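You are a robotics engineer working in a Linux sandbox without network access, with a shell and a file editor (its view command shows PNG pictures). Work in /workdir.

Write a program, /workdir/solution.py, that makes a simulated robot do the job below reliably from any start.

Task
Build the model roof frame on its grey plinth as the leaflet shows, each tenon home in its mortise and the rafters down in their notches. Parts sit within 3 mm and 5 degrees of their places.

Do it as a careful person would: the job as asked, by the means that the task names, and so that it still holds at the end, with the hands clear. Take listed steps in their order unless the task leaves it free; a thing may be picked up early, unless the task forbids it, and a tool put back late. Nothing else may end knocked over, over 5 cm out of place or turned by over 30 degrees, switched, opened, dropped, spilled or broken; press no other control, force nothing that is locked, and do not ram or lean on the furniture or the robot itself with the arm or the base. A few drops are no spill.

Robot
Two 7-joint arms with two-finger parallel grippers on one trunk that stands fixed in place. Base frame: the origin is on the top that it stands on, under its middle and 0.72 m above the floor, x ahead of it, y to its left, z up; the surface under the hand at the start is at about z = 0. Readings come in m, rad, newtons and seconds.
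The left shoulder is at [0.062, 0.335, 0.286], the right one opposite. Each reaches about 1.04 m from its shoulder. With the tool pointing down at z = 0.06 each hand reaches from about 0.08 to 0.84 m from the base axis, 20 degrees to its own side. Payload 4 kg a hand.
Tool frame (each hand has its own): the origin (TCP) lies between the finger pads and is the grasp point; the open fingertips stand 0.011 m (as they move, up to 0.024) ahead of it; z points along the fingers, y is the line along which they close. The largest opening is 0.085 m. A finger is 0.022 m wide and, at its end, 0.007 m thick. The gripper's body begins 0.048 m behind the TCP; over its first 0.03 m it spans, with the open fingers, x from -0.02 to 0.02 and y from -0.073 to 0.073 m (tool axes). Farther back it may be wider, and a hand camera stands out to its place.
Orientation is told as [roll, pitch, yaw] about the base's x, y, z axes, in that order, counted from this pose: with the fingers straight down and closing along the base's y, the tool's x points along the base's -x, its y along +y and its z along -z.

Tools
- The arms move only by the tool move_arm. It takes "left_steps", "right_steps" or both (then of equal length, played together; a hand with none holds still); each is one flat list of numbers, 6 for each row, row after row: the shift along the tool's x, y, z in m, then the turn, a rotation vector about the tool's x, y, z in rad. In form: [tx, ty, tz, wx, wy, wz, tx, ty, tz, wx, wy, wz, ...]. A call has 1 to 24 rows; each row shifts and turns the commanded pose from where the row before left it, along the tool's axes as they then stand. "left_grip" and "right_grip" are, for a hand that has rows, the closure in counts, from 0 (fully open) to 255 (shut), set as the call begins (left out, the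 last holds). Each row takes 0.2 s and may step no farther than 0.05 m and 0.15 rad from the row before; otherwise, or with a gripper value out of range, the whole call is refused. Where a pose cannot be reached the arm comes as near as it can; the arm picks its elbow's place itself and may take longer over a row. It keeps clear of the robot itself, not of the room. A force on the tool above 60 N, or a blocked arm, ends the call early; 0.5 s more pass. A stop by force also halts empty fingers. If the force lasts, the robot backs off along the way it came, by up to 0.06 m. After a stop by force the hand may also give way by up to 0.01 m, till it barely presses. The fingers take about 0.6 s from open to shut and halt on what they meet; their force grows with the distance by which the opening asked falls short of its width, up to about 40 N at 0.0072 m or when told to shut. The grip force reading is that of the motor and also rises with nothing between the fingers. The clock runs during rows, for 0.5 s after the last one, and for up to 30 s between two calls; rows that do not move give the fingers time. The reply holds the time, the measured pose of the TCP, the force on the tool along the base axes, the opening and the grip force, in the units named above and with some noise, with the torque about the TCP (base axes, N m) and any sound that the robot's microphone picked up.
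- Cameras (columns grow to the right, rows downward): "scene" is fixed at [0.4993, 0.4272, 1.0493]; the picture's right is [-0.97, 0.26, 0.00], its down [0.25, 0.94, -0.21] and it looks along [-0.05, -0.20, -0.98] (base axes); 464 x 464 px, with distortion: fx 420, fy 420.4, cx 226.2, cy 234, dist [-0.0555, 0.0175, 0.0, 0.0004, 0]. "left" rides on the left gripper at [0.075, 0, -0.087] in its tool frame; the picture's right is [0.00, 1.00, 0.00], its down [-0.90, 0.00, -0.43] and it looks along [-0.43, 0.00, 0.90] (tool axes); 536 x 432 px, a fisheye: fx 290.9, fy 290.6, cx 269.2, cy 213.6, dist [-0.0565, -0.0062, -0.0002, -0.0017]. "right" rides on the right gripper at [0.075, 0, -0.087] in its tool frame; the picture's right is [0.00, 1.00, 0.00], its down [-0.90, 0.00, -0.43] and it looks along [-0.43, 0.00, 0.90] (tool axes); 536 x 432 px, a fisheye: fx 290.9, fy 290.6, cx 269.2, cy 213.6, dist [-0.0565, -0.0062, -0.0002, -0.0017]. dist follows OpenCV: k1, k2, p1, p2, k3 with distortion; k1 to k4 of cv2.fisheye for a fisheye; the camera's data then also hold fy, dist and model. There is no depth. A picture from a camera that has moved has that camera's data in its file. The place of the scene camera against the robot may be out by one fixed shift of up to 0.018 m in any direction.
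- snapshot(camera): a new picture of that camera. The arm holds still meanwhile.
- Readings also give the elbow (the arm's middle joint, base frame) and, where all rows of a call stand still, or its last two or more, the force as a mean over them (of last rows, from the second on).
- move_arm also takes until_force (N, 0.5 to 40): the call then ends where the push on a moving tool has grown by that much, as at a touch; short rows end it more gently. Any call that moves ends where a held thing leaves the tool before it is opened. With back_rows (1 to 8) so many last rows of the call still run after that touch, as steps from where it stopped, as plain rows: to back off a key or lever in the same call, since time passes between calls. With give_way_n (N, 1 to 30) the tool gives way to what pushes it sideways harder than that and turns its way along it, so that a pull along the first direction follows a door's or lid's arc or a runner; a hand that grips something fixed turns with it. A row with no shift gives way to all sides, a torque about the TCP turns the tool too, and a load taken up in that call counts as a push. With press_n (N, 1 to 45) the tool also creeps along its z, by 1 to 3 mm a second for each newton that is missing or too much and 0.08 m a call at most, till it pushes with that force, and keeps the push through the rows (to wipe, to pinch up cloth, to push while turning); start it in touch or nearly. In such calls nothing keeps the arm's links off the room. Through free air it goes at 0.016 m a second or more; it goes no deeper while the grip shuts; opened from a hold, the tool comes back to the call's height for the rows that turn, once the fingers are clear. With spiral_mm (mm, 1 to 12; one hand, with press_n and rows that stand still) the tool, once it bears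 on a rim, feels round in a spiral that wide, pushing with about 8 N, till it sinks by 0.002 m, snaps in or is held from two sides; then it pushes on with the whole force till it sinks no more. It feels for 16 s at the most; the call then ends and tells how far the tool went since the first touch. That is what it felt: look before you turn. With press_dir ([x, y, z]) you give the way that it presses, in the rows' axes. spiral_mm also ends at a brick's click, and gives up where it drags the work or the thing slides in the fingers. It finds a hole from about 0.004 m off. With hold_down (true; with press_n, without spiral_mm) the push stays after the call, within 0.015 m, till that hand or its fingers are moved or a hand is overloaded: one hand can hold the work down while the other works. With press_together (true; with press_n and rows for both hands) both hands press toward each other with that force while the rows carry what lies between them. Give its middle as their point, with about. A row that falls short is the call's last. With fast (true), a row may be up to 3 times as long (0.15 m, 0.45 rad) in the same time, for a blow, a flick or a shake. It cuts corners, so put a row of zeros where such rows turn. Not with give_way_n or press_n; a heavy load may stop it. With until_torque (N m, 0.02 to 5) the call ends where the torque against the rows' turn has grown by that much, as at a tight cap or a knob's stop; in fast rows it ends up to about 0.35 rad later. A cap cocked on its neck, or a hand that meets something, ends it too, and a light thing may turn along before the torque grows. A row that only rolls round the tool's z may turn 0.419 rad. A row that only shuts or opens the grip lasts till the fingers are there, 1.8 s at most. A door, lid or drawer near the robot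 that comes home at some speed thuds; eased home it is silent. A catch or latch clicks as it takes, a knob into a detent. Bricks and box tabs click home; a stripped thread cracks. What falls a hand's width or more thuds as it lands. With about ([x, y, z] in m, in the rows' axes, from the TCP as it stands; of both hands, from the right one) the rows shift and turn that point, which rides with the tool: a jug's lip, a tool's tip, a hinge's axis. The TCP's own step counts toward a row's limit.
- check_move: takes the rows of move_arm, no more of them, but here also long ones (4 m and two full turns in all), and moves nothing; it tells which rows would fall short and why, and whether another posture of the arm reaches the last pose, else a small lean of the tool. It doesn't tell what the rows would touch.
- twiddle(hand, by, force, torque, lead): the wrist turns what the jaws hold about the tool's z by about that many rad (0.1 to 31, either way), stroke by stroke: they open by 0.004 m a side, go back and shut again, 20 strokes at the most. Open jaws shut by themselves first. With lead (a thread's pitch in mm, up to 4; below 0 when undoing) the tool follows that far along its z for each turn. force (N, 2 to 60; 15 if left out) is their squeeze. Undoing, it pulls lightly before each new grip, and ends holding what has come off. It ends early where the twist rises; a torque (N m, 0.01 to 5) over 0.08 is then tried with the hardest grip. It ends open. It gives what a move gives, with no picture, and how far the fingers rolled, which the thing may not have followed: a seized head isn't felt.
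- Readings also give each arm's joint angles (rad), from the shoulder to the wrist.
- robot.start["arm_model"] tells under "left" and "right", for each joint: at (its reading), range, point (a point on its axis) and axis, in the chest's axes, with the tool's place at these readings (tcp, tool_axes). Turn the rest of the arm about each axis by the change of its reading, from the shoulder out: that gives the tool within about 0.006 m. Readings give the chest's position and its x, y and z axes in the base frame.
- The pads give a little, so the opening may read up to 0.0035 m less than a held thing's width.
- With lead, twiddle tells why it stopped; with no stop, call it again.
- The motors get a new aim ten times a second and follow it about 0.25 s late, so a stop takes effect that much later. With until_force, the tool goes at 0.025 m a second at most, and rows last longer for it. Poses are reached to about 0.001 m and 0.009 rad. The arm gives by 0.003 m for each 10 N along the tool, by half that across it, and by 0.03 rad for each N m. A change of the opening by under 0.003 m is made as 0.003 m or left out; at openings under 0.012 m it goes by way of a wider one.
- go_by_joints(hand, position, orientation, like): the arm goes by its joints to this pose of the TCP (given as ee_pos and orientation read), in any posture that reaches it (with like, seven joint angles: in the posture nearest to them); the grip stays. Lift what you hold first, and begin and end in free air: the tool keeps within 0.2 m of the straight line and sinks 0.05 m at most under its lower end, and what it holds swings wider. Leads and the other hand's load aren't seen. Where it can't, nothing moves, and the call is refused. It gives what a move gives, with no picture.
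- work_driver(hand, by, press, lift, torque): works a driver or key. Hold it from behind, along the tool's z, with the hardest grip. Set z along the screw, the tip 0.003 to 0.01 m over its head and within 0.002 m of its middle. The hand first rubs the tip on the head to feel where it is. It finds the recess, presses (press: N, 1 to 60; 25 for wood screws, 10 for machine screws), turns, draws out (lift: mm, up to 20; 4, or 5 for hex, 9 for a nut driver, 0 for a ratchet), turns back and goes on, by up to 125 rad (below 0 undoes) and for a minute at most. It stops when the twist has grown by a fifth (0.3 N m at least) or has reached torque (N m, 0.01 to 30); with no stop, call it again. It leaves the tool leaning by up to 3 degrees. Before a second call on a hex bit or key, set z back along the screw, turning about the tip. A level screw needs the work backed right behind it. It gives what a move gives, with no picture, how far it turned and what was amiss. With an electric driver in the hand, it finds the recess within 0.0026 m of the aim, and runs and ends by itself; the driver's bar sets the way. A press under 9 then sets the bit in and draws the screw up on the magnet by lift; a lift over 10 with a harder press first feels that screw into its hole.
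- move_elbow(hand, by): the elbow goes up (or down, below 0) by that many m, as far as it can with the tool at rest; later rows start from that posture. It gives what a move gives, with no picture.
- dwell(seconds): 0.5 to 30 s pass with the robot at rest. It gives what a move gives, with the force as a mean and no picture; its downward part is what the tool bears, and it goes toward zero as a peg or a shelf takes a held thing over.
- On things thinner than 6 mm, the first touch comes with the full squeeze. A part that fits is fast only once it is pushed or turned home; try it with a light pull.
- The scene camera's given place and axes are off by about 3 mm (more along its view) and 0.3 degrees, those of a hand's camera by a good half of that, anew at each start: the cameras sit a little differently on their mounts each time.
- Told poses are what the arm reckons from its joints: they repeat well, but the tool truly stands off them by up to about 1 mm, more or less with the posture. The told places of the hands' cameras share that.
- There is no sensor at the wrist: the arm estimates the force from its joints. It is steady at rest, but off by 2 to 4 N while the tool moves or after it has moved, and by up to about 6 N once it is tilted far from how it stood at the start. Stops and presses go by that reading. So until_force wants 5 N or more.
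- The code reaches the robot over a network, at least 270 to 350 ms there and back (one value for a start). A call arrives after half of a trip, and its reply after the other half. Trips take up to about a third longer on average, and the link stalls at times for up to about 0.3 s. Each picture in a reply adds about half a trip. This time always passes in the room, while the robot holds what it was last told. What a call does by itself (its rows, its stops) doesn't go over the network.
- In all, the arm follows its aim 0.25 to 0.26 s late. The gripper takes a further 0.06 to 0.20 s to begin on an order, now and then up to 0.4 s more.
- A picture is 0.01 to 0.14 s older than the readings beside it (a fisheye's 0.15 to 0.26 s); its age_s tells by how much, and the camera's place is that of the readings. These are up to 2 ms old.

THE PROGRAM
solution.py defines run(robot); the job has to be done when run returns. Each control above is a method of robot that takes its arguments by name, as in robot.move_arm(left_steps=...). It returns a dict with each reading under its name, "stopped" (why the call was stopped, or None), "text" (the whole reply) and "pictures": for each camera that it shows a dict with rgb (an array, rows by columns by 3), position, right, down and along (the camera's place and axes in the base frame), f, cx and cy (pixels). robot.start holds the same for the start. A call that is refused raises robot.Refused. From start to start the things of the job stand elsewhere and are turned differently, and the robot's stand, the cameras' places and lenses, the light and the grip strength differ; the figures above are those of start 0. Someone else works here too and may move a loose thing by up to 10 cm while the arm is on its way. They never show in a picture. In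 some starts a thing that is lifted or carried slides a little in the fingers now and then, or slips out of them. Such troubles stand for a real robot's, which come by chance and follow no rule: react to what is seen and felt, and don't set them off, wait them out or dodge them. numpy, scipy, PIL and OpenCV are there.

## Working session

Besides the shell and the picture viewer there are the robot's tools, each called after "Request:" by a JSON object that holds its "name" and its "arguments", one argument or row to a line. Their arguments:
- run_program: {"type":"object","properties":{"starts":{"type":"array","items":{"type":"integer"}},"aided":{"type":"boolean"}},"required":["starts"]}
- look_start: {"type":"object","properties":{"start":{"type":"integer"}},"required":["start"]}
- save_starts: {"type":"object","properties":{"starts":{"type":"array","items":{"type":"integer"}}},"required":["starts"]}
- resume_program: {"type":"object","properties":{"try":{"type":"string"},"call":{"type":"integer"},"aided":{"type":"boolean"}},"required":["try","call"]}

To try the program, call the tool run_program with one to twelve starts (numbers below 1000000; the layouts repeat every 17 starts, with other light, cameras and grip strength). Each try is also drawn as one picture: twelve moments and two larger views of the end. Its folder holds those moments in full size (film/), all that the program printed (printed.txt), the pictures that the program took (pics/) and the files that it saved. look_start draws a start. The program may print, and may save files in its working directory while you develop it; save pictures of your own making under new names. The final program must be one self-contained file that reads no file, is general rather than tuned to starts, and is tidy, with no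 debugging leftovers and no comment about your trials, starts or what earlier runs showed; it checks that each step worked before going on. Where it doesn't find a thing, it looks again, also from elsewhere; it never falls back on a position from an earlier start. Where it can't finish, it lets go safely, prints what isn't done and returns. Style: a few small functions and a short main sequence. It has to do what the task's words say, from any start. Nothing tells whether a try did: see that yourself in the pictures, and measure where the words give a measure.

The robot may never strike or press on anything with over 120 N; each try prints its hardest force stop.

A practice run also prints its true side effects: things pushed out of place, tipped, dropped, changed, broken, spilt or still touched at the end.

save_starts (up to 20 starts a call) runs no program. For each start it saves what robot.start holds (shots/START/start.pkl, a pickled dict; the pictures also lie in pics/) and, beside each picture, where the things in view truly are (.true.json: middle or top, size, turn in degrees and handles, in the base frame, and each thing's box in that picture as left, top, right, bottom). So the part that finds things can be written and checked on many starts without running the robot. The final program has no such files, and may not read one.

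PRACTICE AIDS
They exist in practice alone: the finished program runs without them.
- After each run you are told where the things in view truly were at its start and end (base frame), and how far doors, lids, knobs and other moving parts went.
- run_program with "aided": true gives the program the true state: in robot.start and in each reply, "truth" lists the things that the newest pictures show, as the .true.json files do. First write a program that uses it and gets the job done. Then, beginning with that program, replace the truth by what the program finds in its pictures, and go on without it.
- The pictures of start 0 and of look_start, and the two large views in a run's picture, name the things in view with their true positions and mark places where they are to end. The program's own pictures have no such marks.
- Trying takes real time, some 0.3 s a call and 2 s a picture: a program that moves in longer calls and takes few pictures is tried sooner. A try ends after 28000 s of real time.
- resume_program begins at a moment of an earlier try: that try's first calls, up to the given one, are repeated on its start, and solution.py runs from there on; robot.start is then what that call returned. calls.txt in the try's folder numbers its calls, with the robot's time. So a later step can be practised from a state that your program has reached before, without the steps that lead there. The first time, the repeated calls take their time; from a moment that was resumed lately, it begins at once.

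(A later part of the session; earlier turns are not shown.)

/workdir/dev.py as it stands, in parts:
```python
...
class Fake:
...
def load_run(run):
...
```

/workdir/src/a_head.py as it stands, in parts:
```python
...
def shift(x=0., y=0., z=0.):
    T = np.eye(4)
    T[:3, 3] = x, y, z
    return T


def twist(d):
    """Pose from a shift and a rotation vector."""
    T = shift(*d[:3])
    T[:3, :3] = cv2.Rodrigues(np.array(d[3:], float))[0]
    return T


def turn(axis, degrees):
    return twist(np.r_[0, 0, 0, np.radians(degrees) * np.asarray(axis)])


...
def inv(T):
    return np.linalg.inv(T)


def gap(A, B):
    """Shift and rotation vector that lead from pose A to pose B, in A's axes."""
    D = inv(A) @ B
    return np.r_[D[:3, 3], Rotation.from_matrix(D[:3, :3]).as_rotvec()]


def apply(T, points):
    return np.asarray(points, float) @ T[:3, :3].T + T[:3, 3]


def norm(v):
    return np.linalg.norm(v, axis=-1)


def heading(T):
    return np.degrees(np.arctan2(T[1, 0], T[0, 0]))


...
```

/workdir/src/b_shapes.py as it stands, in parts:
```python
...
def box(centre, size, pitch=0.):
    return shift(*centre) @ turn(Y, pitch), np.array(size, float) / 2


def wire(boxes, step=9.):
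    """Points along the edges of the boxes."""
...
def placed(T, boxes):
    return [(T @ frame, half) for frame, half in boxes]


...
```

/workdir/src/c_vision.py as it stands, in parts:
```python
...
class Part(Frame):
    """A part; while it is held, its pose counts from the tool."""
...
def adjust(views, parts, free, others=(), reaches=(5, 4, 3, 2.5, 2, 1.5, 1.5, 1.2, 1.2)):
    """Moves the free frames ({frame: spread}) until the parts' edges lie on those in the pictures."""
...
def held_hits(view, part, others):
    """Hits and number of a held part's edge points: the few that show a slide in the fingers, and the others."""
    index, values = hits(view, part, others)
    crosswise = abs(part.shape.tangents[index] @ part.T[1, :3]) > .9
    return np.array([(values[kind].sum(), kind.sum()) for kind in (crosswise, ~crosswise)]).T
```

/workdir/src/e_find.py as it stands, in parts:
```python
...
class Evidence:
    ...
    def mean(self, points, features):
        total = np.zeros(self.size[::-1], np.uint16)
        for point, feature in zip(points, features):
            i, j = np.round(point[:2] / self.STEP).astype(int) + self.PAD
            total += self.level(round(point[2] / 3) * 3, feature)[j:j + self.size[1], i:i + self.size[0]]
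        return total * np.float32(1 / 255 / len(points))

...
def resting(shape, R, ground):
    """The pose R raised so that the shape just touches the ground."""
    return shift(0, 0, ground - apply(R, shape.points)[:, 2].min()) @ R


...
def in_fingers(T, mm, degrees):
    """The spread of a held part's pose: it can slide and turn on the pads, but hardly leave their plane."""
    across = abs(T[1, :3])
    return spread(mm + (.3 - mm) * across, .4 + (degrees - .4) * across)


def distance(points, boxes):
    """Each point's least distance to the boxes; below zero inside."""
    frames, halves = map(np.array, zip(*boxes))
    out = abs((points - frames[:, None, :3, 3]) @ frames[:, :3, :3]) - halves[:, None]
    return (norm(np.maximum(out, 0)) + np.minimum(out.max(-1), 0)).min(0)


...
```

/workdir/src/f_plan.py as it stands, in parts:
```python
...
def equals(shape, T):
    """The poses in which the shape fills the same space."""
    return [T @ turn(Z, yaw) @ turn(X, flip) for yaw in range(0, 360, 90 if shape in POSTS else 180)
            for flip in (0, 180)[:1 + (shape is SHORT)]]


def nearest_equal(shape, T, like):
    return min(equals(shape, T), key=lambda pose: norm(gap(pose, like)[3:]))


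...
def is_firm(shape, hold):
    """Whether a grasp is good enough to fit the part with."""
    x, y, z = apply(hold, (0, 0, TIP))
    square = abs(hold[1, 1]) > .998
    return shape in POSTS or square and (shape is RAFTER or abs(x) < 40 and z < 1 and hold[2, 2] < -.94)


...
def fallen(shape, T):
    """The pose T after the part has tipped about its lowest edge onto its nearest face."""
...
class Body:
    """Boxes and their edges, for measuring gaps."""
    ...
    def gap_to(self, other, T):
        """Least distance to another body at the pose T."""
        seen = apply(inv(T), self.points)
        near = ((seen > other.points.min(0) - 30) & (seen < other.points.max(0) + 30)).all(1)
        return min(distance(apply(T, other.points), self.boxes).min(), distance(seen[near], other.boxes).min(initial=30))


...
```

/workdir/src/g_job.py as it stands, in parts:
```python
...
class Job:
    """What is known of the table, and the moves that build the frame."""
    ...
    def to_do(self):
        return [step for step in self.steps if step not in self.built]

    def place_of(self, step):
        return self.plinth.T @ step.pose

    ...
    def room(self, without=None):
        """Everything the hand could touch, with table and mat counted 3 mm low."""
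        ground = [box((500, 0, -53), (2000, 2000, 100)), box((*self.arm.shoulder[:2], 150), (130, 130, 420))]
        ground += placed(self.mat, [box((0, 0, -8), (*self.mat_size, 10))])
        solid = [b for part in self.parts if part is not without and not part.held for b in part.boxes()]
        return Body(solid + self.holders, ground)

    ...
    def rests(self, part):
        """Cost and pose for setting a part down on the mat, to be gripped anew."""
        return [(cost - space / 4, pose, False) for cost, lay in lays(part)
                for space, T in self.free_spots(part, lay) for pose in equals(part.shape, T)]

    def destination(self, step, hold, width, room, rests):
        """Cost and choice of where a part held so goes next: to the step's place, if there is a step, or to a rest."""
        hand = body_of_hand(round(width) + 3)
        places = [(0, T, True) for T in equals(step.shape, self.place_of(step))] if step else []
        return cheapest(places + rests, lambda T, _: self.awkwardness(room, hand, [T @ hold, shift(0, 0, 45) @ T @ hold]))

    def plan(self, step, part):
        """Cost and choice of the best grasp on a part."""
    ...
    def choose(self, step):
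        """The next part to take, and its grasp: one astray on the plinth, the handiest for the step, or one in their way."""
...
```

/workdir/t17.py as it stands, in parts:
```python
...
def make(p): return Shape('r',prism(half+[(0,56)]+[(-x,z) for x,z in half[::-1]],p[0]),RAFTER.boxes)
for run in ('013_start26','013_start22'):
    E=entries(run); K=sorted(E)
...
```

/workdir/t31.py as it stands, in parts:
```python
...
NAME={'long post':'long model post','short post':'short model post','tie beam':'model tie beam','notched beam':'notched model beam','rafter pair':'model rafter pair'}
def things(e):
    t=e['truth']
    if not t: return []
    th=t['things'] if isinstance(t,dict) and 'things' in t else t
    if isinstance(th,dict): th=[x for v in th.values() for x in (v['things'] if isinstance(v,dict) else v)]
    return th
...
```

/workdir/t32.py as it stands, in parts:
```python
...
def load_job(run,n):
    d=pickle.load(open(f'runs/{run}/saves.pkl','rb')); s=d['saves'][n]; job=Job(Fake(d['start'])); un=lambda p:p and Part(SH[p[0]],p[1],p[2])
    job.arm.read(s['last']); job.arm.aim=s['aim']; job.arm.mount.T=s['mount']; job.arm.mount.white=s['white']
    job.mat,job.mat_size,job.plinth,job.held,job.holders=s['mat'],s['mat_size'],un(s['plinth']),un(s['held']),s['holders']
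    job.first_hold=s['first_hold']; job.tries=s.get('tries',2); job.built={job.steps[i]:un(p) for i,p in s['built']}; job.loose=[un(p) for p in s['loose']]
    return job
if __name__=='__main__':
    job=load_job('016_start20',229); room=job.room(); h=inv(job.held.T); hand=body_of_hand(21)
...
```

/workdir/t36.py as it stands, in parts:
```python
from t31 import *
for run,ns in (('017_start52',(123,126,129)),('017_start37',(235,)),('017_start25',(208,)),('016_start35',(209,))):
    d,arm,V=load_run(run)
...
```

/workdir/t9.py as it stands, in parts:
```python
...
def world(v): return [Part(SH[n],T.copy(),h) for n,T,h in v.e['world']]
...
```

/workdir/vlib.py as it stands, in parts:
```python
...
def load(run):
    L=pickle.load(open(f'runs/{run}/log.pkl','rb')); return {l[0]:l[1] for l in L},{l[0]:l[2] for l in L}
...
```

```bash
cd /workdir && cat > t45.py <<'E'
from t31 import *
cases={'018_start21':(51,59,66,76,96,141,192),'018_start23':(51,61,73,96,142,170),'019_start21':(49,69,90,122,142),'020_start38':(50,69,71),'020_start40':(49,67,69),'021_start46':(70,89,91),'023_start50':(57,75,78),'024_start43':(52,87,90,145,148),'024_start63':(255,273,276)}
for run,ns in cases.items():
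    d,arm,V=load_run(run); job=Job(Fake(d['start'])); first=None
    for v in V:
        if not v.e['world']: continue
        W=world(v)
        if not W or not W[-1].held: first=None; continue
        if first is None: first=W[-1].T
        if v.e['n'] not in ns: continue
        arm.mount.T=v.e['mount']; part=W[-1]
        def fit_from(T):
            part.T=T; adjust([v],[part],{part:in_fingers(T,3,4)},W)
            found,count=held_hits(v,part,W)
            return np.mean(found/(np.maximum(count,exp)+1)),part.T,count
        part.T=shift(0,0,24)@first; exp=held_hits(v,part,W)[1]
        fits=[fit_from(shift(aside,0,slid+12)@turn(Y,tip)@shift(0,0,-12)@first) for slid in range(10,50,4) for tip in (0,-5,5,-12,12) for aside in (0,)]
        fits.sort(key=lambda f:-f[0])
        T=[x for x in things(v.e) if x['name']==NAME[part.shape.name]]
        out=''
        for s,P,c in [fits[0]]+[f for f in fits if norm(f[1][:3,3]-fits[0][1][:3,3])>3][:1]:
            cc=(v.T@P)[:3,3]; x=min(T,key=lambda x:norm(np.array(x['centre'])*1000-cc)); err=(cc-np.array(x['centre'])*1000)@v.T[:3,:3]
            out+=' | %.2f %s slid %.0f err %s tilt %.0f/%d'%(s,c,(P-first)[2,3],err.round(1),np.degrees(np.arccos(abs((v.T@P)[2,2]))),x['tilt'])
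        print(run,v.e['n'],part.shape.name[0],out)
E
python t45.py
```

```text
018_start21 51 l  | 0.79 [18. 40.] slid 40 err [-0.9 -0.1  1.2] tilt 0/0 | 0.72 [21. 34.] slid 31 err [-0.8 -0.1 -7.3] tilt 3/0
018_start21 59 l  | 0.76 [18. 40.] slid 40 err [-0.8 -0.   1.3] tilt 1/0 | 0.66 [18. 32.] slid 29 err [-0.6  0.1 -9.8] tilt 4/0
018_start21 66 l  | 0.76 [18. 36.] slid 37 err [-1.3  0.4 -1.2] tilt 1/1 | 0.63 [21. 34.] slid 32 err [-1.2  0.5 -6.4] tilt 2/1
018_start21 76 l  | 0.80 [13. 30.] slid 25 err [-0.3  0.1 -2.5] tilt 5/6 | 0.64 [18. 35.] slid 32 err [ 0.1 -0.1  5.2] tilt 10/6
018_start21 96 l  | 0.77 [14. 30.] slid 25 err [-0.8  0.3 -2.1] tilt 5/6 | 0.73 [18. 32.] slid 29 err [-1.1  0.3  1.7] tilt 5/6
018_start21 141 l  | 0.72 [14. 30.] slid 23 err [ 0.4 -0.3 -4. ] tilt 6/6 | 0.59 [18. 35.] slid 32 err [ 0.2 -0.5  5. ] tilt 10/6
018_start21 192 l  | 0.69 [14. 30.] slid 24 err [ 0.1  0.5 -2. ] tilt 5/6 | 0.61 [12. 30.] slid 21 err [ 0.7  0.5 -5.2] tilt 5/6
018_start23 51 l  | 0.76 [12. 42.] slid 36 err [-3.8 -0.5 -4.7] tilt 10/11 | 0.71 [12. 44.] slid 41 err [-4.3 -0.4  0.4] tilt 14/11
018_start23 61 l  | 0.58 [12. 44.] slid 43 err [-4.2  0.5  1.4] tilt 15/11 | 0.50 [12. 40.] slid 38 err [-3.8  0.6 -3.4] tilt 14/11
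018_start23 73 l  | 0.72 [ 6. 32.] slid 23 err [ -5.5  -0.7 -17.1] tilt 14/11 | 0.71 [21. 34.] slid 32 err [-3.5 -0.6 -8. ] tilt 19/11
018_start23 96 l  | 0.48 [18. 34.] slid 38 err [-9.9 -2.4 -1.6] tilt 2/10 | 0.48 [18. 40.] slid 47 err [-11.4  -2.5   7.1] tilt 3/10
018_start23 142 l  | 0.39 [21. 36.] slid 36 err [-2.6  8.6 -5.8] tilt 20/14 | 0.39 [21. 38.] slid 40 err [-3.7  8.6 -2.2] tilt 21/14
019_start21 49 l  | 0.78 [18. 38.] slid 39 err [ 0.8  0.3 -0.6] tilt 1/0 | 0.74 [20. 34.] slid 33 err [ 0.4  0.3 -6.6] tilt 5/0
019_start21 69 l  | 0.74 [18. 40.] slid 39 err [-0.1  0.5 -0.4] tilt 1/0 | 0.63 [21. 34.] slid 31 err [ 0.1  0.5 -8.4] tilt 3/0
019_start21 90 l  | 0.76 [18. 40.] slid 40 err [0.  0.4 1.3] tilt 0/0 | 0.64 [18. 30.] slid 33 err [ 0.6  0.4 -6.1] tilt 2/0
019_start21 122 l  | 0.82 [17. 34.] slid 23 err [-2.1  0.2  2.4] tilt 2/3 | 0.68 [15. 32.] slid 20 err [-4.2  0.2 -1.1] tilt 4/3
019_start21 142 l  | 0.60 [14. 32.] slid 18 err [-2.   0.7 -3. ] tilt 0/2 | 0.56 [18. 33.] slid 27 err [-3.7  0.3  6.1] tilt 3/2
020_start38 50 l  | 0.72 [ 8. 34.] slid 23 err [-1.   0.4  2.3] tilt 0/1 | 0.62 [ 8. 34.] slid 26 err [-2.7  0.2  5.8] tilt 3/1
020_start38 69 l  | 0.70 [ 6. 32.] slid 19 err [-1.  -0.6 -2.2] tilt 9/10 | 0.67 [17. 34.] slid 27 err [-1.8 -0.7  6. ] tilt 16/10
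020_start38 71 l  | 0.74 [17. 34.] slid 27 err [-1.6 -0.5  6.9] tilt 7/0 | 0.71 [15. 32.] slid 20 err [-0.7 -0.3  0. ] tilt 9/0
020_start40 49 l  | 0.69 [ 6. 33.] slid 24 err [-0.5 -0.1  0.1] tilt 1/1 | 0.66 [18. 34.] slid 30 err [ 0.4 -0.1  6.1] tilt 2/1
020_start40 67 l  | 0.64 [ 6. 34.] slid 22 err [-0.3 -0.4 -3.2] tilt 8/10 | 0.60 [17. 34.] slid 31 err [-1.7 -0.5  6.2] tilt 16/10
020_start40 69 l  | 0.75 [10. 34.] slid 26 err [-0.9 -0.1  1.4] tilt 1/1 | 0.67 [ 6. 34.] slid 22 err [-0.9 -0.1 -2.2] tilt 2/1
021_start46 70 l  | 0.42 [15. 32.] slid 22 err [-15.3   1.6 -17.9] tilt 17/6 | 0.32 [16. 36.] slid 33 err [-15.    1.8  -7.4] tilt 14/6
021_start46 89 l  | 0.39 [16. 34.] slid 31 err [-17.3   1.   -9. ] tilt 33/11 | 0.38 [15. 34.] slid 27 err [-16.7   1.2 -12.7] tilt 33/11
021_start46 91 l  | 0.41 [15. 32.] slid 19 err [-16.    0.9 -21.2] tilt 12/9 | 0.36 [19. 42.] slid 40 err [-17.1   0.8  -0.2] tilt 12/9
023_start50 57 l  | 0.78 [21. 32.] slid 34 err [ 1.5  0.  -3. ] tilt 3/3 | 0.76 [21. 30.] slid 38 err [0.8 0.  0.4] tilt 2/3
023_start50 75 l  | 0.65 [18. 30.] slid 37 err [ 0.7 -0.2 -0.3] tilt 2/3 | 0.62 [21. 34.] slid 31 err [ 2.4 -0.3 -5.8] tilt 2/3
023_start50 78 l  | 0.93 [21. 30.] slid 36 err [-0.2  0.4 -0.6] tilt 68/68 | 0.68 [21. 34.] slid 33 err [ 2.6  0.1 -3.5] tilt 70/68
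024_start43 52 l  | 0.77 [14. 28.] slid 17 err [-1.2  0.6 -5.4] tilt 3/0 | 0.74 [12. 32.] slid 24 err [-1.   0.6  1. ] tilt 1/0
024_start43 87 l  | 0.73 [14. 28.] slid 19 err [-1.6  0.3 -7. ] tilt 3/0 | 0.71 [14. 26.] slid 15 err [ -1.1   0.4 -10. ] tilt 3/0
024_start43 90 l  | 0.88 [12. 32.] slid 25 err [-0.8  0.   0.8] tilt 65/65 | 0.81 [15. 28.] slid 21 err [-1.  0. -3.] tilt 67/65
024_start43 145 l  | 0.46 [14. 32.] slid 17 err [-12.7   0.7  -4.4] tilt 78/90 | 0.44 [12. 30.] slid 10 err [-14.7   0.7 -11.5] tilt 86/90
024_start43 148 l  | 0.48 [14. 32.] slid 18 err [-12.2   0.5  -3.3] tilt 79/90 | 0.44 [13. 30.] slid 7 err [-16.1   0.4 -14.5] tilt 89/90
024_start63 255 s  | 0.50 [17. 26.] slid 12 err [-7.1  0.  -9.4] tilt 9/0 | 0.49 [21. 35.] slid 40 err [-6.5 -0.6 17.9] tilt 10/0
024_start63 273 s  | 0.48 [18. 32.] slid 34 err [-6.1 -0.6 11.2] tilt 35/28 | 0.48 [21. 39.] slid 38 err [-6.2 -0.7 14.9] tilt 33/28
024_start63 276 s  | 0.57 [17. 26.] slid 18 err [-5.8  0.5 -4.5] tilt 78/88 | 0.51 [17. 26.] slid 21 err [-6.9  0.4 -1.1] tilt 77/88
```

```bash
cd /workdir && cat ed.py; cat > t46.py <<'E'
# how often can a part dropped at a random spot be taken (directly / after what)?
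from t32 import *
import time,warnings,io,contextlib; warnings.filterwarnings('ignore')
rng=np.random.default_rng(1)
def states(run):
    d=pickle.load(open(f'runs/{run}/saves.pkl','rb')); out={}
    for n,s in sorted(d['saves'].items()):
        if not s['held']: out.setdefault(len(s['built']),n)
    return out
kinds=sys.argv[1]; N=int(sys.argv[2])
STEPS={'l':(1,2,3),'t':(4,5),'n':(6,7,10),'s':(8,9),'r':(11,12,13,14)}
for k in kinds:
    res=[]
    for i in range(N):
        run=('013_start22','017_start52','017_start37','017_start24','016_start31','014_start33')[i%6]; st=states(run); si=STEPS[k][rng.integers(len(STEPS[k]))]
        job=load_job(run,st[si]); step=job.steps[si]
        part=min([p for p in job.loose if p.shape is step.shape],key=lambda p:abs(norm(p.T[:2,3]-job.arm.shoulder[:2])-400)); home=part.T[:2,3].copy()
        solids=job.room(part).solids
        for _ in range(3000):
            lay={'l':turn(Y,90),'s':turn(Y,90),'r':turn(X,90)}.get(k,turn(X,90*rng.integers(4)))
            s=rng.random()**2; xy=home+s*(job.place_of(step)[:2,3]-home)+rng.normal(0,45,2)
            T=shift(*xy)@resting(step.shape,turn(Z,rng.uniform(0,360) if k in 'lsr' else heading(part.T)+rng.normal(0,20))@lay,9)
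            if xy[1]<380 and distance(wire(placed(T,step.shape.boxes),6),solids).min()>.5: break
        else: continue
        part.T=T; t=time.time(); c,ch=job.plan(step,part); rel=apply(inv(job.plinth.T),T[:3,3])
        res.append(c)
        print(k,run,si,'rel',rel[:2].round(),'yaw %.0f'%(np.degrees(np.arctan2(*(inv(job.plinth.T)@T)[1::-1,2 if k in 'ls' else 0]))%180),'cost %.0f'%c,'t %.0f'%(time.time()-t),flush=True)
    res=np.array(res); print('==',k,len(res),'inf',np.isinf(res).mean(),'regrip',((res>42)&np.isfinite(res)).mean())
E
(python t46.py ls 40 > o46a.txt 2>&1 & python t46.py tnr 30 > o46b.txt 2>&1; wait); grep -h -e inf -e == o46a.txt o46b.txt
```

```text
def sub(f,a,b):
    f='/workdir/src/'+[x for x in __import__('os').listdir('/workdir/src') if x.startswith(f) and x.endswith('.py')][0]
    s=open(f).read(); assert s.count(a)==1,(f,s.count(a),a); open(f,'w').write(s.replace(a,b))
def cut(f,a,b,new):
    """replace from a up to (not including) b"""
    f='/workdir/src/'+[x for x in __import__('os').listdir('/workdir/src') if x.startswith(f) and x.endswith('.py')][0]
    s=open(f).read(); assert s.count(a)==1,(f,s.count(a),a); i=s.index(a); j=s.index(b,i+1) if b else len(s); open(f,'w').write(s[:i]+new+s[j:])
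l 013_start22 2 rel [-391.   -2.] yaw 110 cost inf t 3
l 017_start52 3 rel [-333.   -8.] yaw 133 cost inf t 4
l 017_start37 2 rel [-357.   16.] yaw 123 cost inf t 4
l 013_start22 3 rel [-379.   89.] yaw 102 cost inf t 3
l 017_start52 3 rel [-186.  -34.] yaw 143 cost inf t 4
l 017_start24 3 rel [-255.   22.] yaw 6 cost inf t 4
l 016_start31 3 rel [-201.    4.] yaw 3 cost inf t 5
l 014_start33 2 rel [-151.  124.] yaw 99 cost inf t 7
l 017_start52 1 rel [-147.   54.] yaw 86 cost inf t 8
l 017_start37 1 rel [-120.  113.] yaw 178 cost inf t 4
l 017_start24 1 rel [-31. 106.] yaw 175 cost inf t 3
l 016_start31 2 rel [-190.  -34.] yaw 86 cost inf t 8
l 014_start33 3 rel [-358.   58.] yaw 90 cost inf t 4
l 013_start22 3 rel [-377.  125.] yaw 67 cost inf t 3
l 017_start52 3 rel [-404.   94.] yaw 20 cost inf t 3
l 017_start37 2 rel [-228.    2.] yaw 177 cost inf t 5
l 017_start24 3 rel [-245.   -0.] yaw 12 cost inf t 5
l 016_start31 2 rel [-313.  -20.] yaw 59 cost inf t 5
l 017_start52 3 rel [-290.  -56.] yaw 167 cost inf t 4
l 016_start31 2 rel [-220.  -22.] yaw 75 cost inf t 8
l 013_start22 2 rel [-101.  106.] yaw 163 cost inf t 3
l 017_start37 2 rel [-189.   -6.] yaw 27 cost inf t 8
l 017_start24 3 rel [-380.   76.] yaw 64 cost inf t 4
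l 016_start31 1 rel [-128.  142.] yaw 55 cost inf t 8
l 014_start33 2 rel [-394.  110.] yaw 152 cost inf t 3
l 013_start22 2 rel [-90.  97.] yaw 172 cost inf t 3
l 017_start37 2 rel [-229.   13.] yaw 179 cost inf t 4
== l 40 inf 0.675 regrip 0.2
s 013_start22 8 rel [-128.  101.] yaw 177 cost inf t 4
s 016_start31 8 rel [-105.  128.] yaw 178 cost inf t 4
s 013_start22 8 rel [-75. 115.] yaw 176 cost inf t 3
s 017_start37 9 rel [-221.  -13.] yaw 1 cost inf t 6
s 017_start52 9 rel [-217.    5.] yaw 178 cost inf t 4
s 017_start37 9 rel [-380.  116.] yaw 123 cost inf t 4
s 017_start37 9 rel [-168.   -3.] yaw 82 cost inf t 9
s 017_start24 9 rel [-410.  122.] yaw 51 cost inf t 4
s 016_start31 9 rel [-358.  155.] yaw 93 cost inf t 4
s 014_start33 9 rel [-371.  132.] yaw 116 cost inf t 3
s 013_start22 9 rel [-415.   57.] yaw 169 cost inf t 3
s 017_start52 9 rel [-148.   41.] yaw 86 cost inf t 9
s 017_start37 8 rel [-74.  97.] yaw 178 cost inf t 4
s 016_start31 9 rel [-377.  102.] yaw 169 cost inf t 4
s 013_start22 8 rel [-122.  103.] yaw 177 cost inf t 3
s 017_start52 9 rel [-141.   76.] yaw 87 cost inf t 9
s 017_start37 9 rel [-176.  -28.] yaw 101 cost inf t 6
s 017_start24 8 rel [-53. 101.] yaw 11 cost inf t 4
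s 017_start52 9 rel [-109.  130.] yaw 178 cost inf t 3
s 017_start37 9 rel [-358.  183.] yaw 120 cost inf t 4
s 017_start24 9 rel [-345.  125.] yaw 76 cost inf t 4
== s 40 inf 0.525 regrip 0.2
t 017_start52 5 rel [374. -49.] yaw 75 cost inf t 3
t 017_start52 5 rel [459. -33.] yaw 81 cost inf t 3
== t 30 inf 0.06666666666666667 regrip 0.23333333333333334
== n 30 inf 0.0 regrip 0.3333333333333333
r 017_start24 12 rel [-171.  -50.] yaw 43 cost inf t 4
r 014_start33 11 rel [ -30. -140.] yaw 37 cost inf t 4
r 017_start52 13 rel [-191.  -26.] yaw 151 cost inf t 4
r 016_start31 11 rel [-277.  -38.] yaw 1 cost inf t 3
r 014_start33 13 rel [-399.  -19.] yaw 47 cost inf t 2
r 017_start37 12 rel [-275.  -29.] yaw 8 cost inf t 3
r 017_start24 11 rel [-189.  -54.] yaw 159 cost inf t 4
r 014_start33 12 rel [  38. -135.] yaw 133 cost inf t 4
r 017_start52 12 rel [-170.   23.] yaw 43 cost inf t 4
r 017_start37 11 rel [-194.  -51.] yaw 160 cost inf t 4
r 017_start24 11 rel [-217.  -39.] yaw 17 cost inf t 4
== r 29 inf 0.3793103448275862 regrip 0.6206896551724138
```

```bash
cd /workdir && for r in runs/*; do [ -f $r/debug.txt ] && grep -H -n -e 'left the' -e 'slipp' -e 'leaves' $r/debug.txt | grep '!!' | cut -c1-330; done
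```

```text
runs/014_start29/debug.txt:66:  !! 133 224.4 ['stopped in row 3 (left hand): the held thing left the tool; the commanded pose is now the measured one'] [-6. 45. -0. 87. -1. 48.  9.] 0.0 [0.5877, 0.3731, 0.064]
runs/014_start33/debug.txt:49:  !! 93 155.9 ['stopped in row 5 (left hand): the held thing left the tool; the commanded pose is now the measured one'] [ 25.  30.  32.  94. -18.  61. -26.] 0.0 [0.5236, 0.2943, 0.1818]
runs/016_start35/debug.txt:79:  !! 144 286.4 ['stopped in row 8 (left hand): the held thing left the tool; the commanded pose is now the measured one'] [-40.  54. -26.  98. -76.  36. -41.] 0.0 [0.6957, 0.3401, 0.133]
runs/016_start35/debug.txt:174:  !! 304 648.8 ['stopped in row 19 (left hand): the held thing left the tool; the commanded pose is now the measured one'] [-12.  42. -18.  98.  18.  41. -14.] 0.0 [0.5431, 0.3336, 0.0594]
runs/020_start40/debug.txt:209:  !! 355 815.3 ['heard: thud', 'stopped in row 7 (left hand): the held thing left the tool; the commanded pose is now the measured one'] [ 10.  63. -16.  21.  21.  78. -17.] 0.0 [0.8322, 0.1856, 0.2195]
runs/024_start43/debug.txt:259:  !! 471 1502.2 ['stopped in row 3 (left hand): the held thing left the tool; the commanded pose is now the measured one'] [-14.  51.   0.  87. -39.  61. -47.] 0.0283 [0.57, 0.2799, 0.0665]
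runs/024_start63/debug.txt:61:  !! 113 224.1 ['heard: thud', 'stopped in row 9 (left hand): the held thing left the tool; the commanded pose is now the measured one'] [  2.  19.  -8. 105.   4.  56. -34.] 0.0 [0.4506, 0.2725, 0.1963]
```

```bash
cd /workdir && cat > t47.py <<'E'
# all true poses of parts that lie or lean (not in hand), per run
from t31 import *
for f in sorted(glob.glob('runs/01[4-9]*/log.pkl')+glob.glob('runs/02*/log.pkl')):
    d=pickle.load(open(f,'rb')); seen=[]; pl=None; out=[]
    for e in d['log']:
        th=things(e) if e.get('truth') else []
        held=e['world'] and any(h for _,_,h in e['world'])
        for x in th:
            c=np.array(x['centre'])*1000
            if 'plinth' in x['name']: pl=c
            if ('post' in x['name'] or 'rafter' in x['name']) and x['tilt']>12 and not held and not any(n==x['name'] and norm(c-p)<6 for n,p in seen):
                seen.append((x['name'],c)); out.append('%s%d(%d,%d,%d y%d t%d)'%(x['name'][0] if 'post' in x['name'] else 'r',e['n'],*c,x['yaw'],x['tilt']))
    if out: print(f[5:-8],'plinth',pl[:2].round(),*out)
E
python t47.py; python -c "import mujoco" ; python -c "import pybullet"
```

```text
015_start34 plinth [496. 188.] l33(262,312,31 y115 t90) l61(656,132,18 y-114 t90) l90(469,208,40 y-118 t90) l118(318,142,18 y138 t90)
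015_start39 plinth [557. 187.] l60(416,298,24 y73 t100) l86(329,298,69 y177 t21) l113(403,272,34 y96 t83) l183(317,319,69 y174 t21) l203(314,330,68 y176 t49) l324(403,290,25 y177 t101) l324(420,317,23 y90 t100)
016_start35 plinth [562. 203.] l185(629,148,40 y99 t90) l185(649,239,40 y152 t90) l258(623,346,18 y89 t90)
020_start38 plinth [487. 175.] s258(189,277,31 y104 t90) s288(401,179,143 y-3 t180)
020_start40 plinth [753. 181.] s317(336,255,47 y179 t15) l379(707,242,40 y41 t90) l379(703,133,40 y61 t90) s379(779,183,40 y-86 t90)
021_start46 plinth [479. 179.] l97(233,1171,-711 y46 t90)
021_start47 plinth [496. 191.] l36(584,189,40 y-120 t90) s247(542,195,40 y63 t90)
022_start47 plinth [496. 191.] s264(542,195,40 y63 t90) s278(725,264,18 y73 t90) s317(723,151,18 y73 t90) s397(724,179,18 y74 t90) s412(411,193,143 y88 t180)
023_start49 plinth [505. 174.] r232(469,374,10 y87 t98) r260(585,-2,32 y-91 t61) s308(584,33,9 y88 t90)
023_start50 plinth [569. 165.] l84(731,174,18 y-3 t90)
024_start43 plinth [567. 173.] l97(725,218,18 y175 t90) l154(722,169,18 y175 t90)
024_start53 plinth [517. 192.] s242(387,330,18 y11 t90) s273(750,262,18 y179 t90) s306(432,195,143 y-2 t180)
024_start63 plinth [480. 179.] s284(744,173,18 y74 t90)Traceback (most recent call last):
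  File "<string>", line 1, in <module>
    import pybullet
ModuleNotFoundError: No module named 'pybullet'
```

```bash
cd /workdir && python -c "import mujoco; print(mujoco.__version__)"; sed -n 1,60p o46a.txt | grep -v inf | head -30
```

```text
3.10.0
l 017_start24 1 rel [-154.  183.] yaw 161 cost 22 t 4
l 016_start31 1 rel [-32. 178.] yaw 160 cost 27 t 3
l 014_start33 1 rel [-144.  167.] yaw 72 cost 14 t 2
l 017_start37 1 rel [ 109. -101.] yaw 174 cost 69 t 6
l 013_start22 1 rel [-117.  185.] yaw 2 cost 59 t 2
l 014_start33 2 rel [-107.  178.] yaw 41 cost 73 t 5
l 013_start22 1 rel [  77. -146.] yaw 66 cost 13 t 2
l 017_start37 2 rel [-330.  -39.] yaw 19 cost 82 t 5
l 017_start24 1 rel [-83. 197.] yaw 160 cost 62 t 2
l 014_start33 3 rel [-377.  164.] yaw 86 cost 11 t 2
l 017_start52 1 rel [ 110. -106.] yaw 4 cost 72 t 5
l 017_start52 1 rel [-184.    7.] yaw 163 cost 83 t 4
l 017_start24 1 rel [-248.  199.] yaw 1 cost 90 t 5
s 017_start52 8 rel [-98. 130.] yaw 56 cost 16 t 2
s 017_start37 8 rel [-53. 134.] yaw 105 cost 17 t 3
s 017_start24 8 rel [-108.  141.] yaw 109 cost 58 t 6
s 014_start33 8 rel [-152.  132.] yaw 87 cost 49 t 7
s 017_start52 8 rel [-127.  139.] yaw 61 cost 16 t 2
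s 017_start24 8 rel [-145.  118.] yaw 95 cost 63 t 7
s 016_start31 8 rel [-100.  130.] yaw 86 cost 35 t 6
s 014_start33 9 rel [-125.  101.] yaw 176 cost 67 t 3
s 013_start22 9 rel [-101.  126.] yaw 164 cost 25 t 2
s 017_start24 8 rel [-131.  123.] yaw 27 cost 39 t 4
s 016_start31 9 rel [-103.  145.] yaw 103 cost 58 t 6
s 014_start33 8 rel [-133.  153.] yaw 11 cost 17 t 2
s 013_start22 8 rel [-147.  118.] yaw 124 cost 36 t 6
```

```bash
cd /workdir && cat > t48.py <<'E'
# drop a carried part in a small physics model of my own; saves the resting poses as scenarios
from t32 import *
import mujoco,warnings; warnings.filterwarnings('ignore')
rng=np.random.default_rng(5)
def states(run):
    d=pickle.load(open(f'runs/{run}/saves.pkl','rb')); out={}
    for n,s in sorted(d['saves'].items()):
        if not s['held']: out[len(s['built'])]=n
    return out
def geom(f,h,extra=''):
    q=Rotation.from_matrix(f[:3,:3]).as_quat()[[3,0,1,2]]
    return '<geom type="box" pos="%g %g %g" quat="%g %g %g %g" size="%g %g %g" %s/>'%(*f[:3,3]/1000,*q,*h/1000,extra)
def drop(job,part,T,v,w):
    fixed=job.room(part).solids+[box((500,-305,-50),(2000,1390,100))]+placed(job.mat,[box((0,0,-4.5),(*job.mat_size,9))])
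    xml='<mujoco><option timestep="0.001"/><default><geom friction="0.6" solref="0.004 0.7" density="600"/></default><worldbody>'+''.join(geom(f,h) for f,h in fixed)
    xml+='<body><freejoint/>'+''.join(geom(f,h) for f,h in part.shape.boxes)+'</body></worldbody></mujoco>'
    m=mujoco.MjModel.from_xml_string(xml); d=mujoco.MjData(m)
    d.qpos[:3]=T[:3,3]/1000; d.qpos[3:]=Rotation.from_matrix(T[:3,:3]).as_quat()[[3,0,1,2]]; d.qvel[:3]=v/1000; d.qvel[3:]=w
    mujoco.mj_step(m,d,2500)
    R=shift(*d.qpos[:3]*1000); R[:3,:3]=Rotation.from_quat(d.qpos[[4,5,6,3]]).as_matrix(); return R
RUNS=('013_start22','017_start52','017_start37','017_start24','016_start31','014_start33','013_start26','017_start25','016_start28','014_start30')
if __name__=='__main__':
  out=[]
  for i in range(300):
    run=RUNS[rng.integers(len(RUNS))]; st=states(run); si=i%15
    job=load_job(run,st[si]); step=job.steps[si]
    part=min([p for p in job.loose if p.shape is step.shape],key=lambda p:abs(norm(p.T[:2,3]-job.arm.shoulder[:2])-400))
    place=nearest_equal(step.shape,job.place_of(step),part.T); room=job.room(part); body=Body(step.shape.boxes)
    mix=lambda s,h: shift(*(part.T[:2,3]+s*(place[:2,3]-part.T[:2,3])),h)@twist(np.r_[0,0,0,s*Rotation.from_matrix(place[:3,:3]@part.T[:3,:3].T).as_rotvec()])@twist(np.r_[0,0,0,gap(np.eye(4),part.T)[3:]])
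    h=next(h for h in np.arange(part.T[2,3]+25,500,15) if all(room.gap_to(body,mix(s,h))>25 for s in np.linspace(0,1,15)))
    if rng.random()<.45: T=mix(0,rng.uniform(part.T[2,3]+28,h)); v=np.array([0,0,150.])
    else: s=rng.random(); T=mix(s,h); v=np.r_[place[:2,3]-part.T[:2,3],0]; v*=rng.uniform(80,225)/norm(v)
    R=drop(job,part,T,v+rng.normal(0,15,3),rng.normal(0,1.,3))
    out.append((run,st[si],job.loose.index(part),R))
  pickle.dump(out,open('drops.pkl','wb'))
  for k,idx in dict(l=range(4),t=(4,5),n=(6,7,10),s=(8,9),r=range(11,15)).items():
    S=[o[3] for i,o in enumerate(out) if i%15 in idx]; print(k,len(S),'off table',sum(T[2,3]<-20 for T in S),'upright',sum(abs(T[2,2])>.95 for T in S))
E
time python t48.py
```

```text
l 80 off table 3 upright 7
t 40 off table 0 upright 34
n 60 off table 0 upright 39
s 40 off table 6 upright 1
r 80 off table 0 upright 32
real	0m42.320s
user	0m41.735s
sys	0m0.273s
```

```bash
cd /workdir && cat > t49.py <<'E'
# planning-only recovery from dropped poses: t49.py kinds part parts [ids]
from t32 import *
import time,warnings,io,contextlib; warnings.filterwarnings('ignore')
D=pickle.load(open('drops.pkl','rb')); KIND='lllltt'+'nn'+'ss'+'n'+'rrrr'
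def scenario(i):
    run,n,k,R=D[i]; job=load_job(run,n); part=job.loose[k]; part.T=max(equals(part.shape,R),key=lambda T:T[2,2]); job.fresh=True
    return job,part
def virtual(job,target,limit=10):
    log=''
    for _ in range(limit+4):
        step=job.to_do[0]
        try: part,(cost,reach,hold,w,sl)=job.choose(step)
        except Trouble: return False,log+' STUCK'
        job.tries=2*(part in job.loose and is_firm(part.shape,reach)); job.held=Part(part.shape,inv(hold),held=True); job.first_hold=job.held.T
        tag=('*' if part is target else '')+part.shape.name[0]+('' if part in job.loose else '!')
        job.loose=[p for p in job.loose if p is not part]; job.built={s:p for s,p in job.built.items() if p is not part}
        job.arm.opening=w if reach is hold else 18
        c,ch=job.destination(job.tries and part.shape is step.shape and step,hold,job.arm.opening,job.room(),job.rests(job.held)); job.held=None
        if ch is None: return False,log+' %s NOWHERE'%tag
        if ch[2]:
            job.built[step]=Part(part.shape,ch[1]); log+=' %s>B'%tag
            if part is target: return True,log
        else:
            new=Part(part.shape,fallen(part.shape,ch[1])); job.loose.append(new); log+=' %s>(%d,%d,t%d)'%(tag,*new.T[:2,3],np.degrees(np.arccos(np.clip(new.T[2,2],-1,1))))
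            if hasattr(job,'laid'): job.laid.append(new.T[:2,3])
            if part is target: target=new
            limit-=1
            if not limit: break
    return False,log+' LOOP'
if __name__=='__main__':
    ids=[int(a) for a in sys.argv[4:]] or [i for i in range(len(D)) if KIND[i%15] in sys.argv[1] and D[i][3][2,3]>-20]
    for i in ids[int(sys.argv[2])::int(sys.argv[3])]:
        job,part=scenario(i); t=time.time(); T=part.T; rel=inv(job.plinth.T)@T
        with contextlib.redirect_stdout(io.StringIO()): ok,log=virtual(job,part)
        print('OK  ' if ok else 'FAIL',KIND[i%15],i,'step',i%15,'at',T[:3,3].round().astype(int),'rel',rel[:2,3].round().astype(int),'t%d'%np.degrees(np.arccos(np.clip(T[2,2],-1,1))),log,'%ds'%(time.time()-t),flush=True)
E
export OMP_NUM_THREADS=1 OPENBLAS_NUM_THREADS=1; (timeout 570 python t49.py ls 0 2 > o49a.txt 2>&1 & timeout 570 python t49.py ls 1 2 > o49b.txt 2>&1; wait); cat o49a.txt o49b.txt | cut -c1-6 | sort | uniq -c; grep -h FAIL o49a.txt o49b.txt | cut -c1-200
```

```text
     10 FAIL l
      2 FAIL s
     23 OK   l
     11 OK   s
FAIL l 62 step 2 at [243 237  38] rel [-254   38] t89  l>B r>(691,164,t0) r>(652,180,t0) *l>(577,337,t90) *l>(577,337,t90) *l>(737,331,t90) *l>(577,337,t90) *l>(577,337,t90) *l>(737,331,t90) *l>(577,3
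FAIL s 99 step 9 at [380 234  43] rel [-129   56] t44  r>(696,194,t0) r>(476,320,t0) STUCK 43s
FAIL l 123 step 3 at [113 264   9] rel [-379   84] t90  s>(669,233,t90) r>(569,65,t0) STUCK 16s
FAIL l 136 step 1 at [310 260  39] rel [-199   81] t78  *l>(596,306,t90) *l>(596,306,t90) *l>(596,306,t90) *l>(596,306,t90) *l>(596,306,t90) *l>(596,306,t90) *l>(596,306,t90) *l>(596,306,t90) *l>(596,
FAIL s 144 step 9 at [360 200  18] rel [-149   21] t89  r>(696,194,t0) STUCK 18s
FAIL l 151 step 1 at [616 170  40] rel [46  8] t89  *l>(729,155,t90) l>B l>B *l>(729,155,t90) *l>(729,155,t90) *l>(729,155,t90) *l>(728,141,t90) *l>(729,155,t90) *l>(729,155,t90) *l>(729,155,t90) *l>(
FAIL l 153 step 3 at [137 302  22] rel [-361  100] t107  r>(691,164,t0) s>(654,241,t90) *l>(737,331,t90) *l>(737,331,t90) *l>(577,337,t90) *l>(577,337,t90) *l>(737,331,t90) *l>(737,331,t90) *l>(577,33
FAIL l 1 step 1 at [459 274  18] rel [-51  96] t90  l>B l>B STUCK 144s
FAIL l 16 step 1 at [510 292  18] rel [-53 106] t90  l>B l>B t>(717,206,t0) t>(662,321,t0) t>(662,321,t0) t>(662,321,t0) t>(662,321,t0) t>(662,321,t0) t>(662,321,t0) t>(662,321,t0) t>(662,321,t0) t>(6
FAIL l 18 step 3 at [350 235  32] rel [-142   56] t76  r>(669,149,t0) t>(429,317,t0) t>(429,317,t0) t>(429,317,t0) t>(429,317,t0) t>(429,317,t0) t>(429,317,t0) t>(429,317,t0) t>(429,317,t0) t>(429,317
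FAIL l 46 step 1 at [594 216  40] rel [32 13] t89  *l>(683,329,t90) l>B l>B *l>(683,329,t90) *l>(683,329,t90) *l>(683,329,t90) *l>(683,329,t90) *l>(683,329,t90) *l>(683,329,t90) *l>(683,329,t90) *l>(6
FAIL l 63 step 3 at [414 105  18] rel [-139  -87] t90  r>(716,192,t0) STUCK 14s
```

```bash
cd /workdir && export OMP_NUM_THREADS=1 OPENBLAS_NUM_THREADS=1; (timeout 560 python t49.py r 0 1 > o49r.txt 2>&1 & (python -m cProfile -s cumtime t49.py x 0 1 151 2>&1 | head -40 > o49p.txt;  timeout 450 python t49.py tn 0 1 > o49t.txt 2>&1) ; wait); cat o49r.txt o49t.txt | cut -c1-6 | sort | uniq -c; grep -h FAIL o49r.txt o49t.txt | cut -c1-170; cut -c1-130 o49p.txt
```

```text
     18 FAIL r
     28 OK   n
     37 OK   r
     20 OK   t
FAIL r 11 step 11 at [408 148 174] rel [-82 -22] t62  *r>(726,186,t90) r>B r>B r>B *r>(726,186,t90) *r>(726,186,t90) *r>(726,186,t90) *r>(726,186,t90) *r>(726,186,t90) *r
FAIL r 14 step 14 at [222 152  35] rel [-269  -29] t112  *r>(729,191,t90) *r>(729,191,t90) *r>(729,191,t90) *r>(729,191,t90) *r>(729,191,t90) *r>(729,191,t90) *r>(729,191
FAIL r 28 step 13 at [315 169  39] rel [-176   -6] t92  *r>(747,199,t90) r>B *r>(706,187,t90) *r>(706,187,t90) *r>(706,187,t90) *r>(706,187,t90) *r>(706,187,t90) *r>(706,
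FAIL r 43 step 13 at [422 182  36] rel [-148    9] t88  r>B STUCK 8s
FAIL r 44 step 14 at [234 159  36] rel [-256  -20] t112  *r>(726,186,t90) *r>(726,186,t90) *r>(726,186,t90) *r>(726,186,t90) *r>(726,186,t90) *r>(726,186,t90) *r>(726,186
FAIL r 74 step 14 at [215 189  34] rel [-352   -9] t121  STUCK 1s
FAIL r 88 step 13 at [340 155  35] rel [-215  -41] t90  r>B STUCK 8s
FAIL r 101 step 11 at [333 132  39] rel [-175  -47] t92  r>B r>B r>B *r>(736,194,t90) *r>(736,194,t90) *r>(736,194,t90) *r>(736,194,t90) *r>(736,194,t90) *r>(736,194,t90)
FAIL r 104 step 14 at [295 174  36] rel [-267  -33] t112  STUCK 4s
FAIL r 116 step 11 at [339 150  39] rel [-151  -23] t91  *r>(726,186,t90) r>B r>B r>B *r>(726,186,t90) *r>(726,186,t90) *r>(726,186,t90) *r>(726,186,t90) *r>(726,186,t90)
FAIL r 117 step 12 at [424 206  38] rel [-138    1] t91  r>B r>B STUCK 16s
FAIL r 133 step 13 at [265 180  22] rel [-205   -6] t97  *r>(699,223,t90) r>B *r>(699,223,t90) *r>(699,223,t90) *r>(699,223,t90) *r>(699,223,t90) *r>(699,223,t90) *r>(699
FAIL r 148 step 13 at [254 179  33] rel [-255   -1] t109  r>B *r>(736,194,t90) *r>(736,194,t90) *r>(736,194,t90) *r>(736,194,t90) *r>(736,194,t90) *r>(736,194,t90) *r>(73
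FAIL r 149 step 14 at [249 200  22] rel [-313   -8] t97  STUCK 2s
FAIL r 178 step 13 at [294 178  38] rel [-213  -11] t114  *r>(739,175,t90) r>B *r>(719,217,t90) *r>(719,217,t90) *r>(719,217,t90) *r>(719,217,t90) *r>(719,217,t90) *r>(71
FAIL r 191 step 11 at [382 162  35] rel [-184  -24] t90  r>B r>B STUCK 13s
FAIL r 194 step 14 at [286 211  35] rel [-283   17] t89  STUCK 2s
FAIL r 207 step 12 at [412 131  36] rel [-155  -43] t88  r>B r>B STUCK 15s
FAIL l 151 step 1 at [616 170  40] rel [46  8] t89  *l>(729,155,t90) l>B l>B *l>(728,141,t90) *l>(729,155,t90) *l>(729,155,t90) *l
         12746083 function calls (12729744 primitive calls) in 41.544 seconds

   Ordered by: cumulative time

   ncalls  tottime  percall  cumtime  percall filename:lineno(function)
    389/1    0.004    0.000   41.545   41.545 {built-in method builtins.exec}
        1    0.000    0.000   41.545   41.545 t49.py:1(<module>)
        1    0.002    0.002   40.989   40.989 t49.py:8(virtual)
    96968   10.092    0.000   31.028    0.000 e_find.py:282(distance)
       24    0.021    0.001   28.933    1.206 g_job.py:238(rests)
       72    1.408    0.020   28.738    0.399 g_job.py:223(free_spots)
       12    0.002    0.000   26.094    2.175 g_job.py:267(choose)
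       12    0.012    0.001   26.080    2.173 g_job.py:249(plan)
   732039   19.584    0.000   19.584    0.000 {method 'reduce' of 'numpy.ufunc' objects}
    98719    0.060    0.000   13.243    0.000 {method 'max' of 'numpy.ndarray' objects}
    98719    0.028    0.000   13.183    0.000 _methods.py:41(_amax)
    93/24    0.015    0.000   10.261    0.428 f_plan.py:149(cheapest)
     8453    0.048    0.000    9.978    0.001 g_job.py:253(surcharge)
     9707    0.021    0.000    9.950    0.001 g_job.py:213(awkwardness)
     1726    0.164    0.000    9.288    0.005 f_plan.py:130(gap_to)
197938/196349    0.045    0.000    9.209    0.000 {built-in method builtins.min}
     2209    0.008    0.000    9.167    0.004 g_job.py:218(<genexpr>)
   240458    0.198    0.000    7.825    0.000 a_head.py:54(norm)
   240458    1.887    0.000    7.602    0.000 _linalg.py:2623(norm)
       81    0.001    0.000    3.281    0.041 g_job.py:243(destination)
     1254    0.007    0.000    3.245    0.003 g_job.py:247(<lambda>)
      417    0.189    0.000    2.160    0.005 b_shapes.py:10(wire)
      108    0.003    0.000    1.920    0.018 g_job.py:34(room)
      123    0.005    0.000    1.918    0.016 f_plan.py:127(__init__)
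    11933    0.008    0.000    1.883    0.000 {built-in method builtins.all}
    16632    0.036    0.000    1.379    0.000 g_job.py:234(<genexpr>)
       56    0.004    0.000    1.325    0.024 __init__.py:1(<module>)
    41853    0.136    0.000    1.289    0.000 a_head.py:30(turn)
    14444    0.242    0.000    1.247    0.000 a_head.py:44(gap)
    15564    0.032    0.000    1.074    0.000 f_plan.py:57(post_grasps)
    15552    0.075    0.000    1.040    0.000 f_plan.py:52(grasp)
   332766    0.140    0.000    0.955    0.000 {method 'min' of 'numpy.ndarray' objects}
    57978    0.545    0.000    0.815    0.000 _index_tricks_impl.py:344(__getitem__)
   332766    0.078    0.000    0.814    0.000 _methods.py:45(_amin)
```

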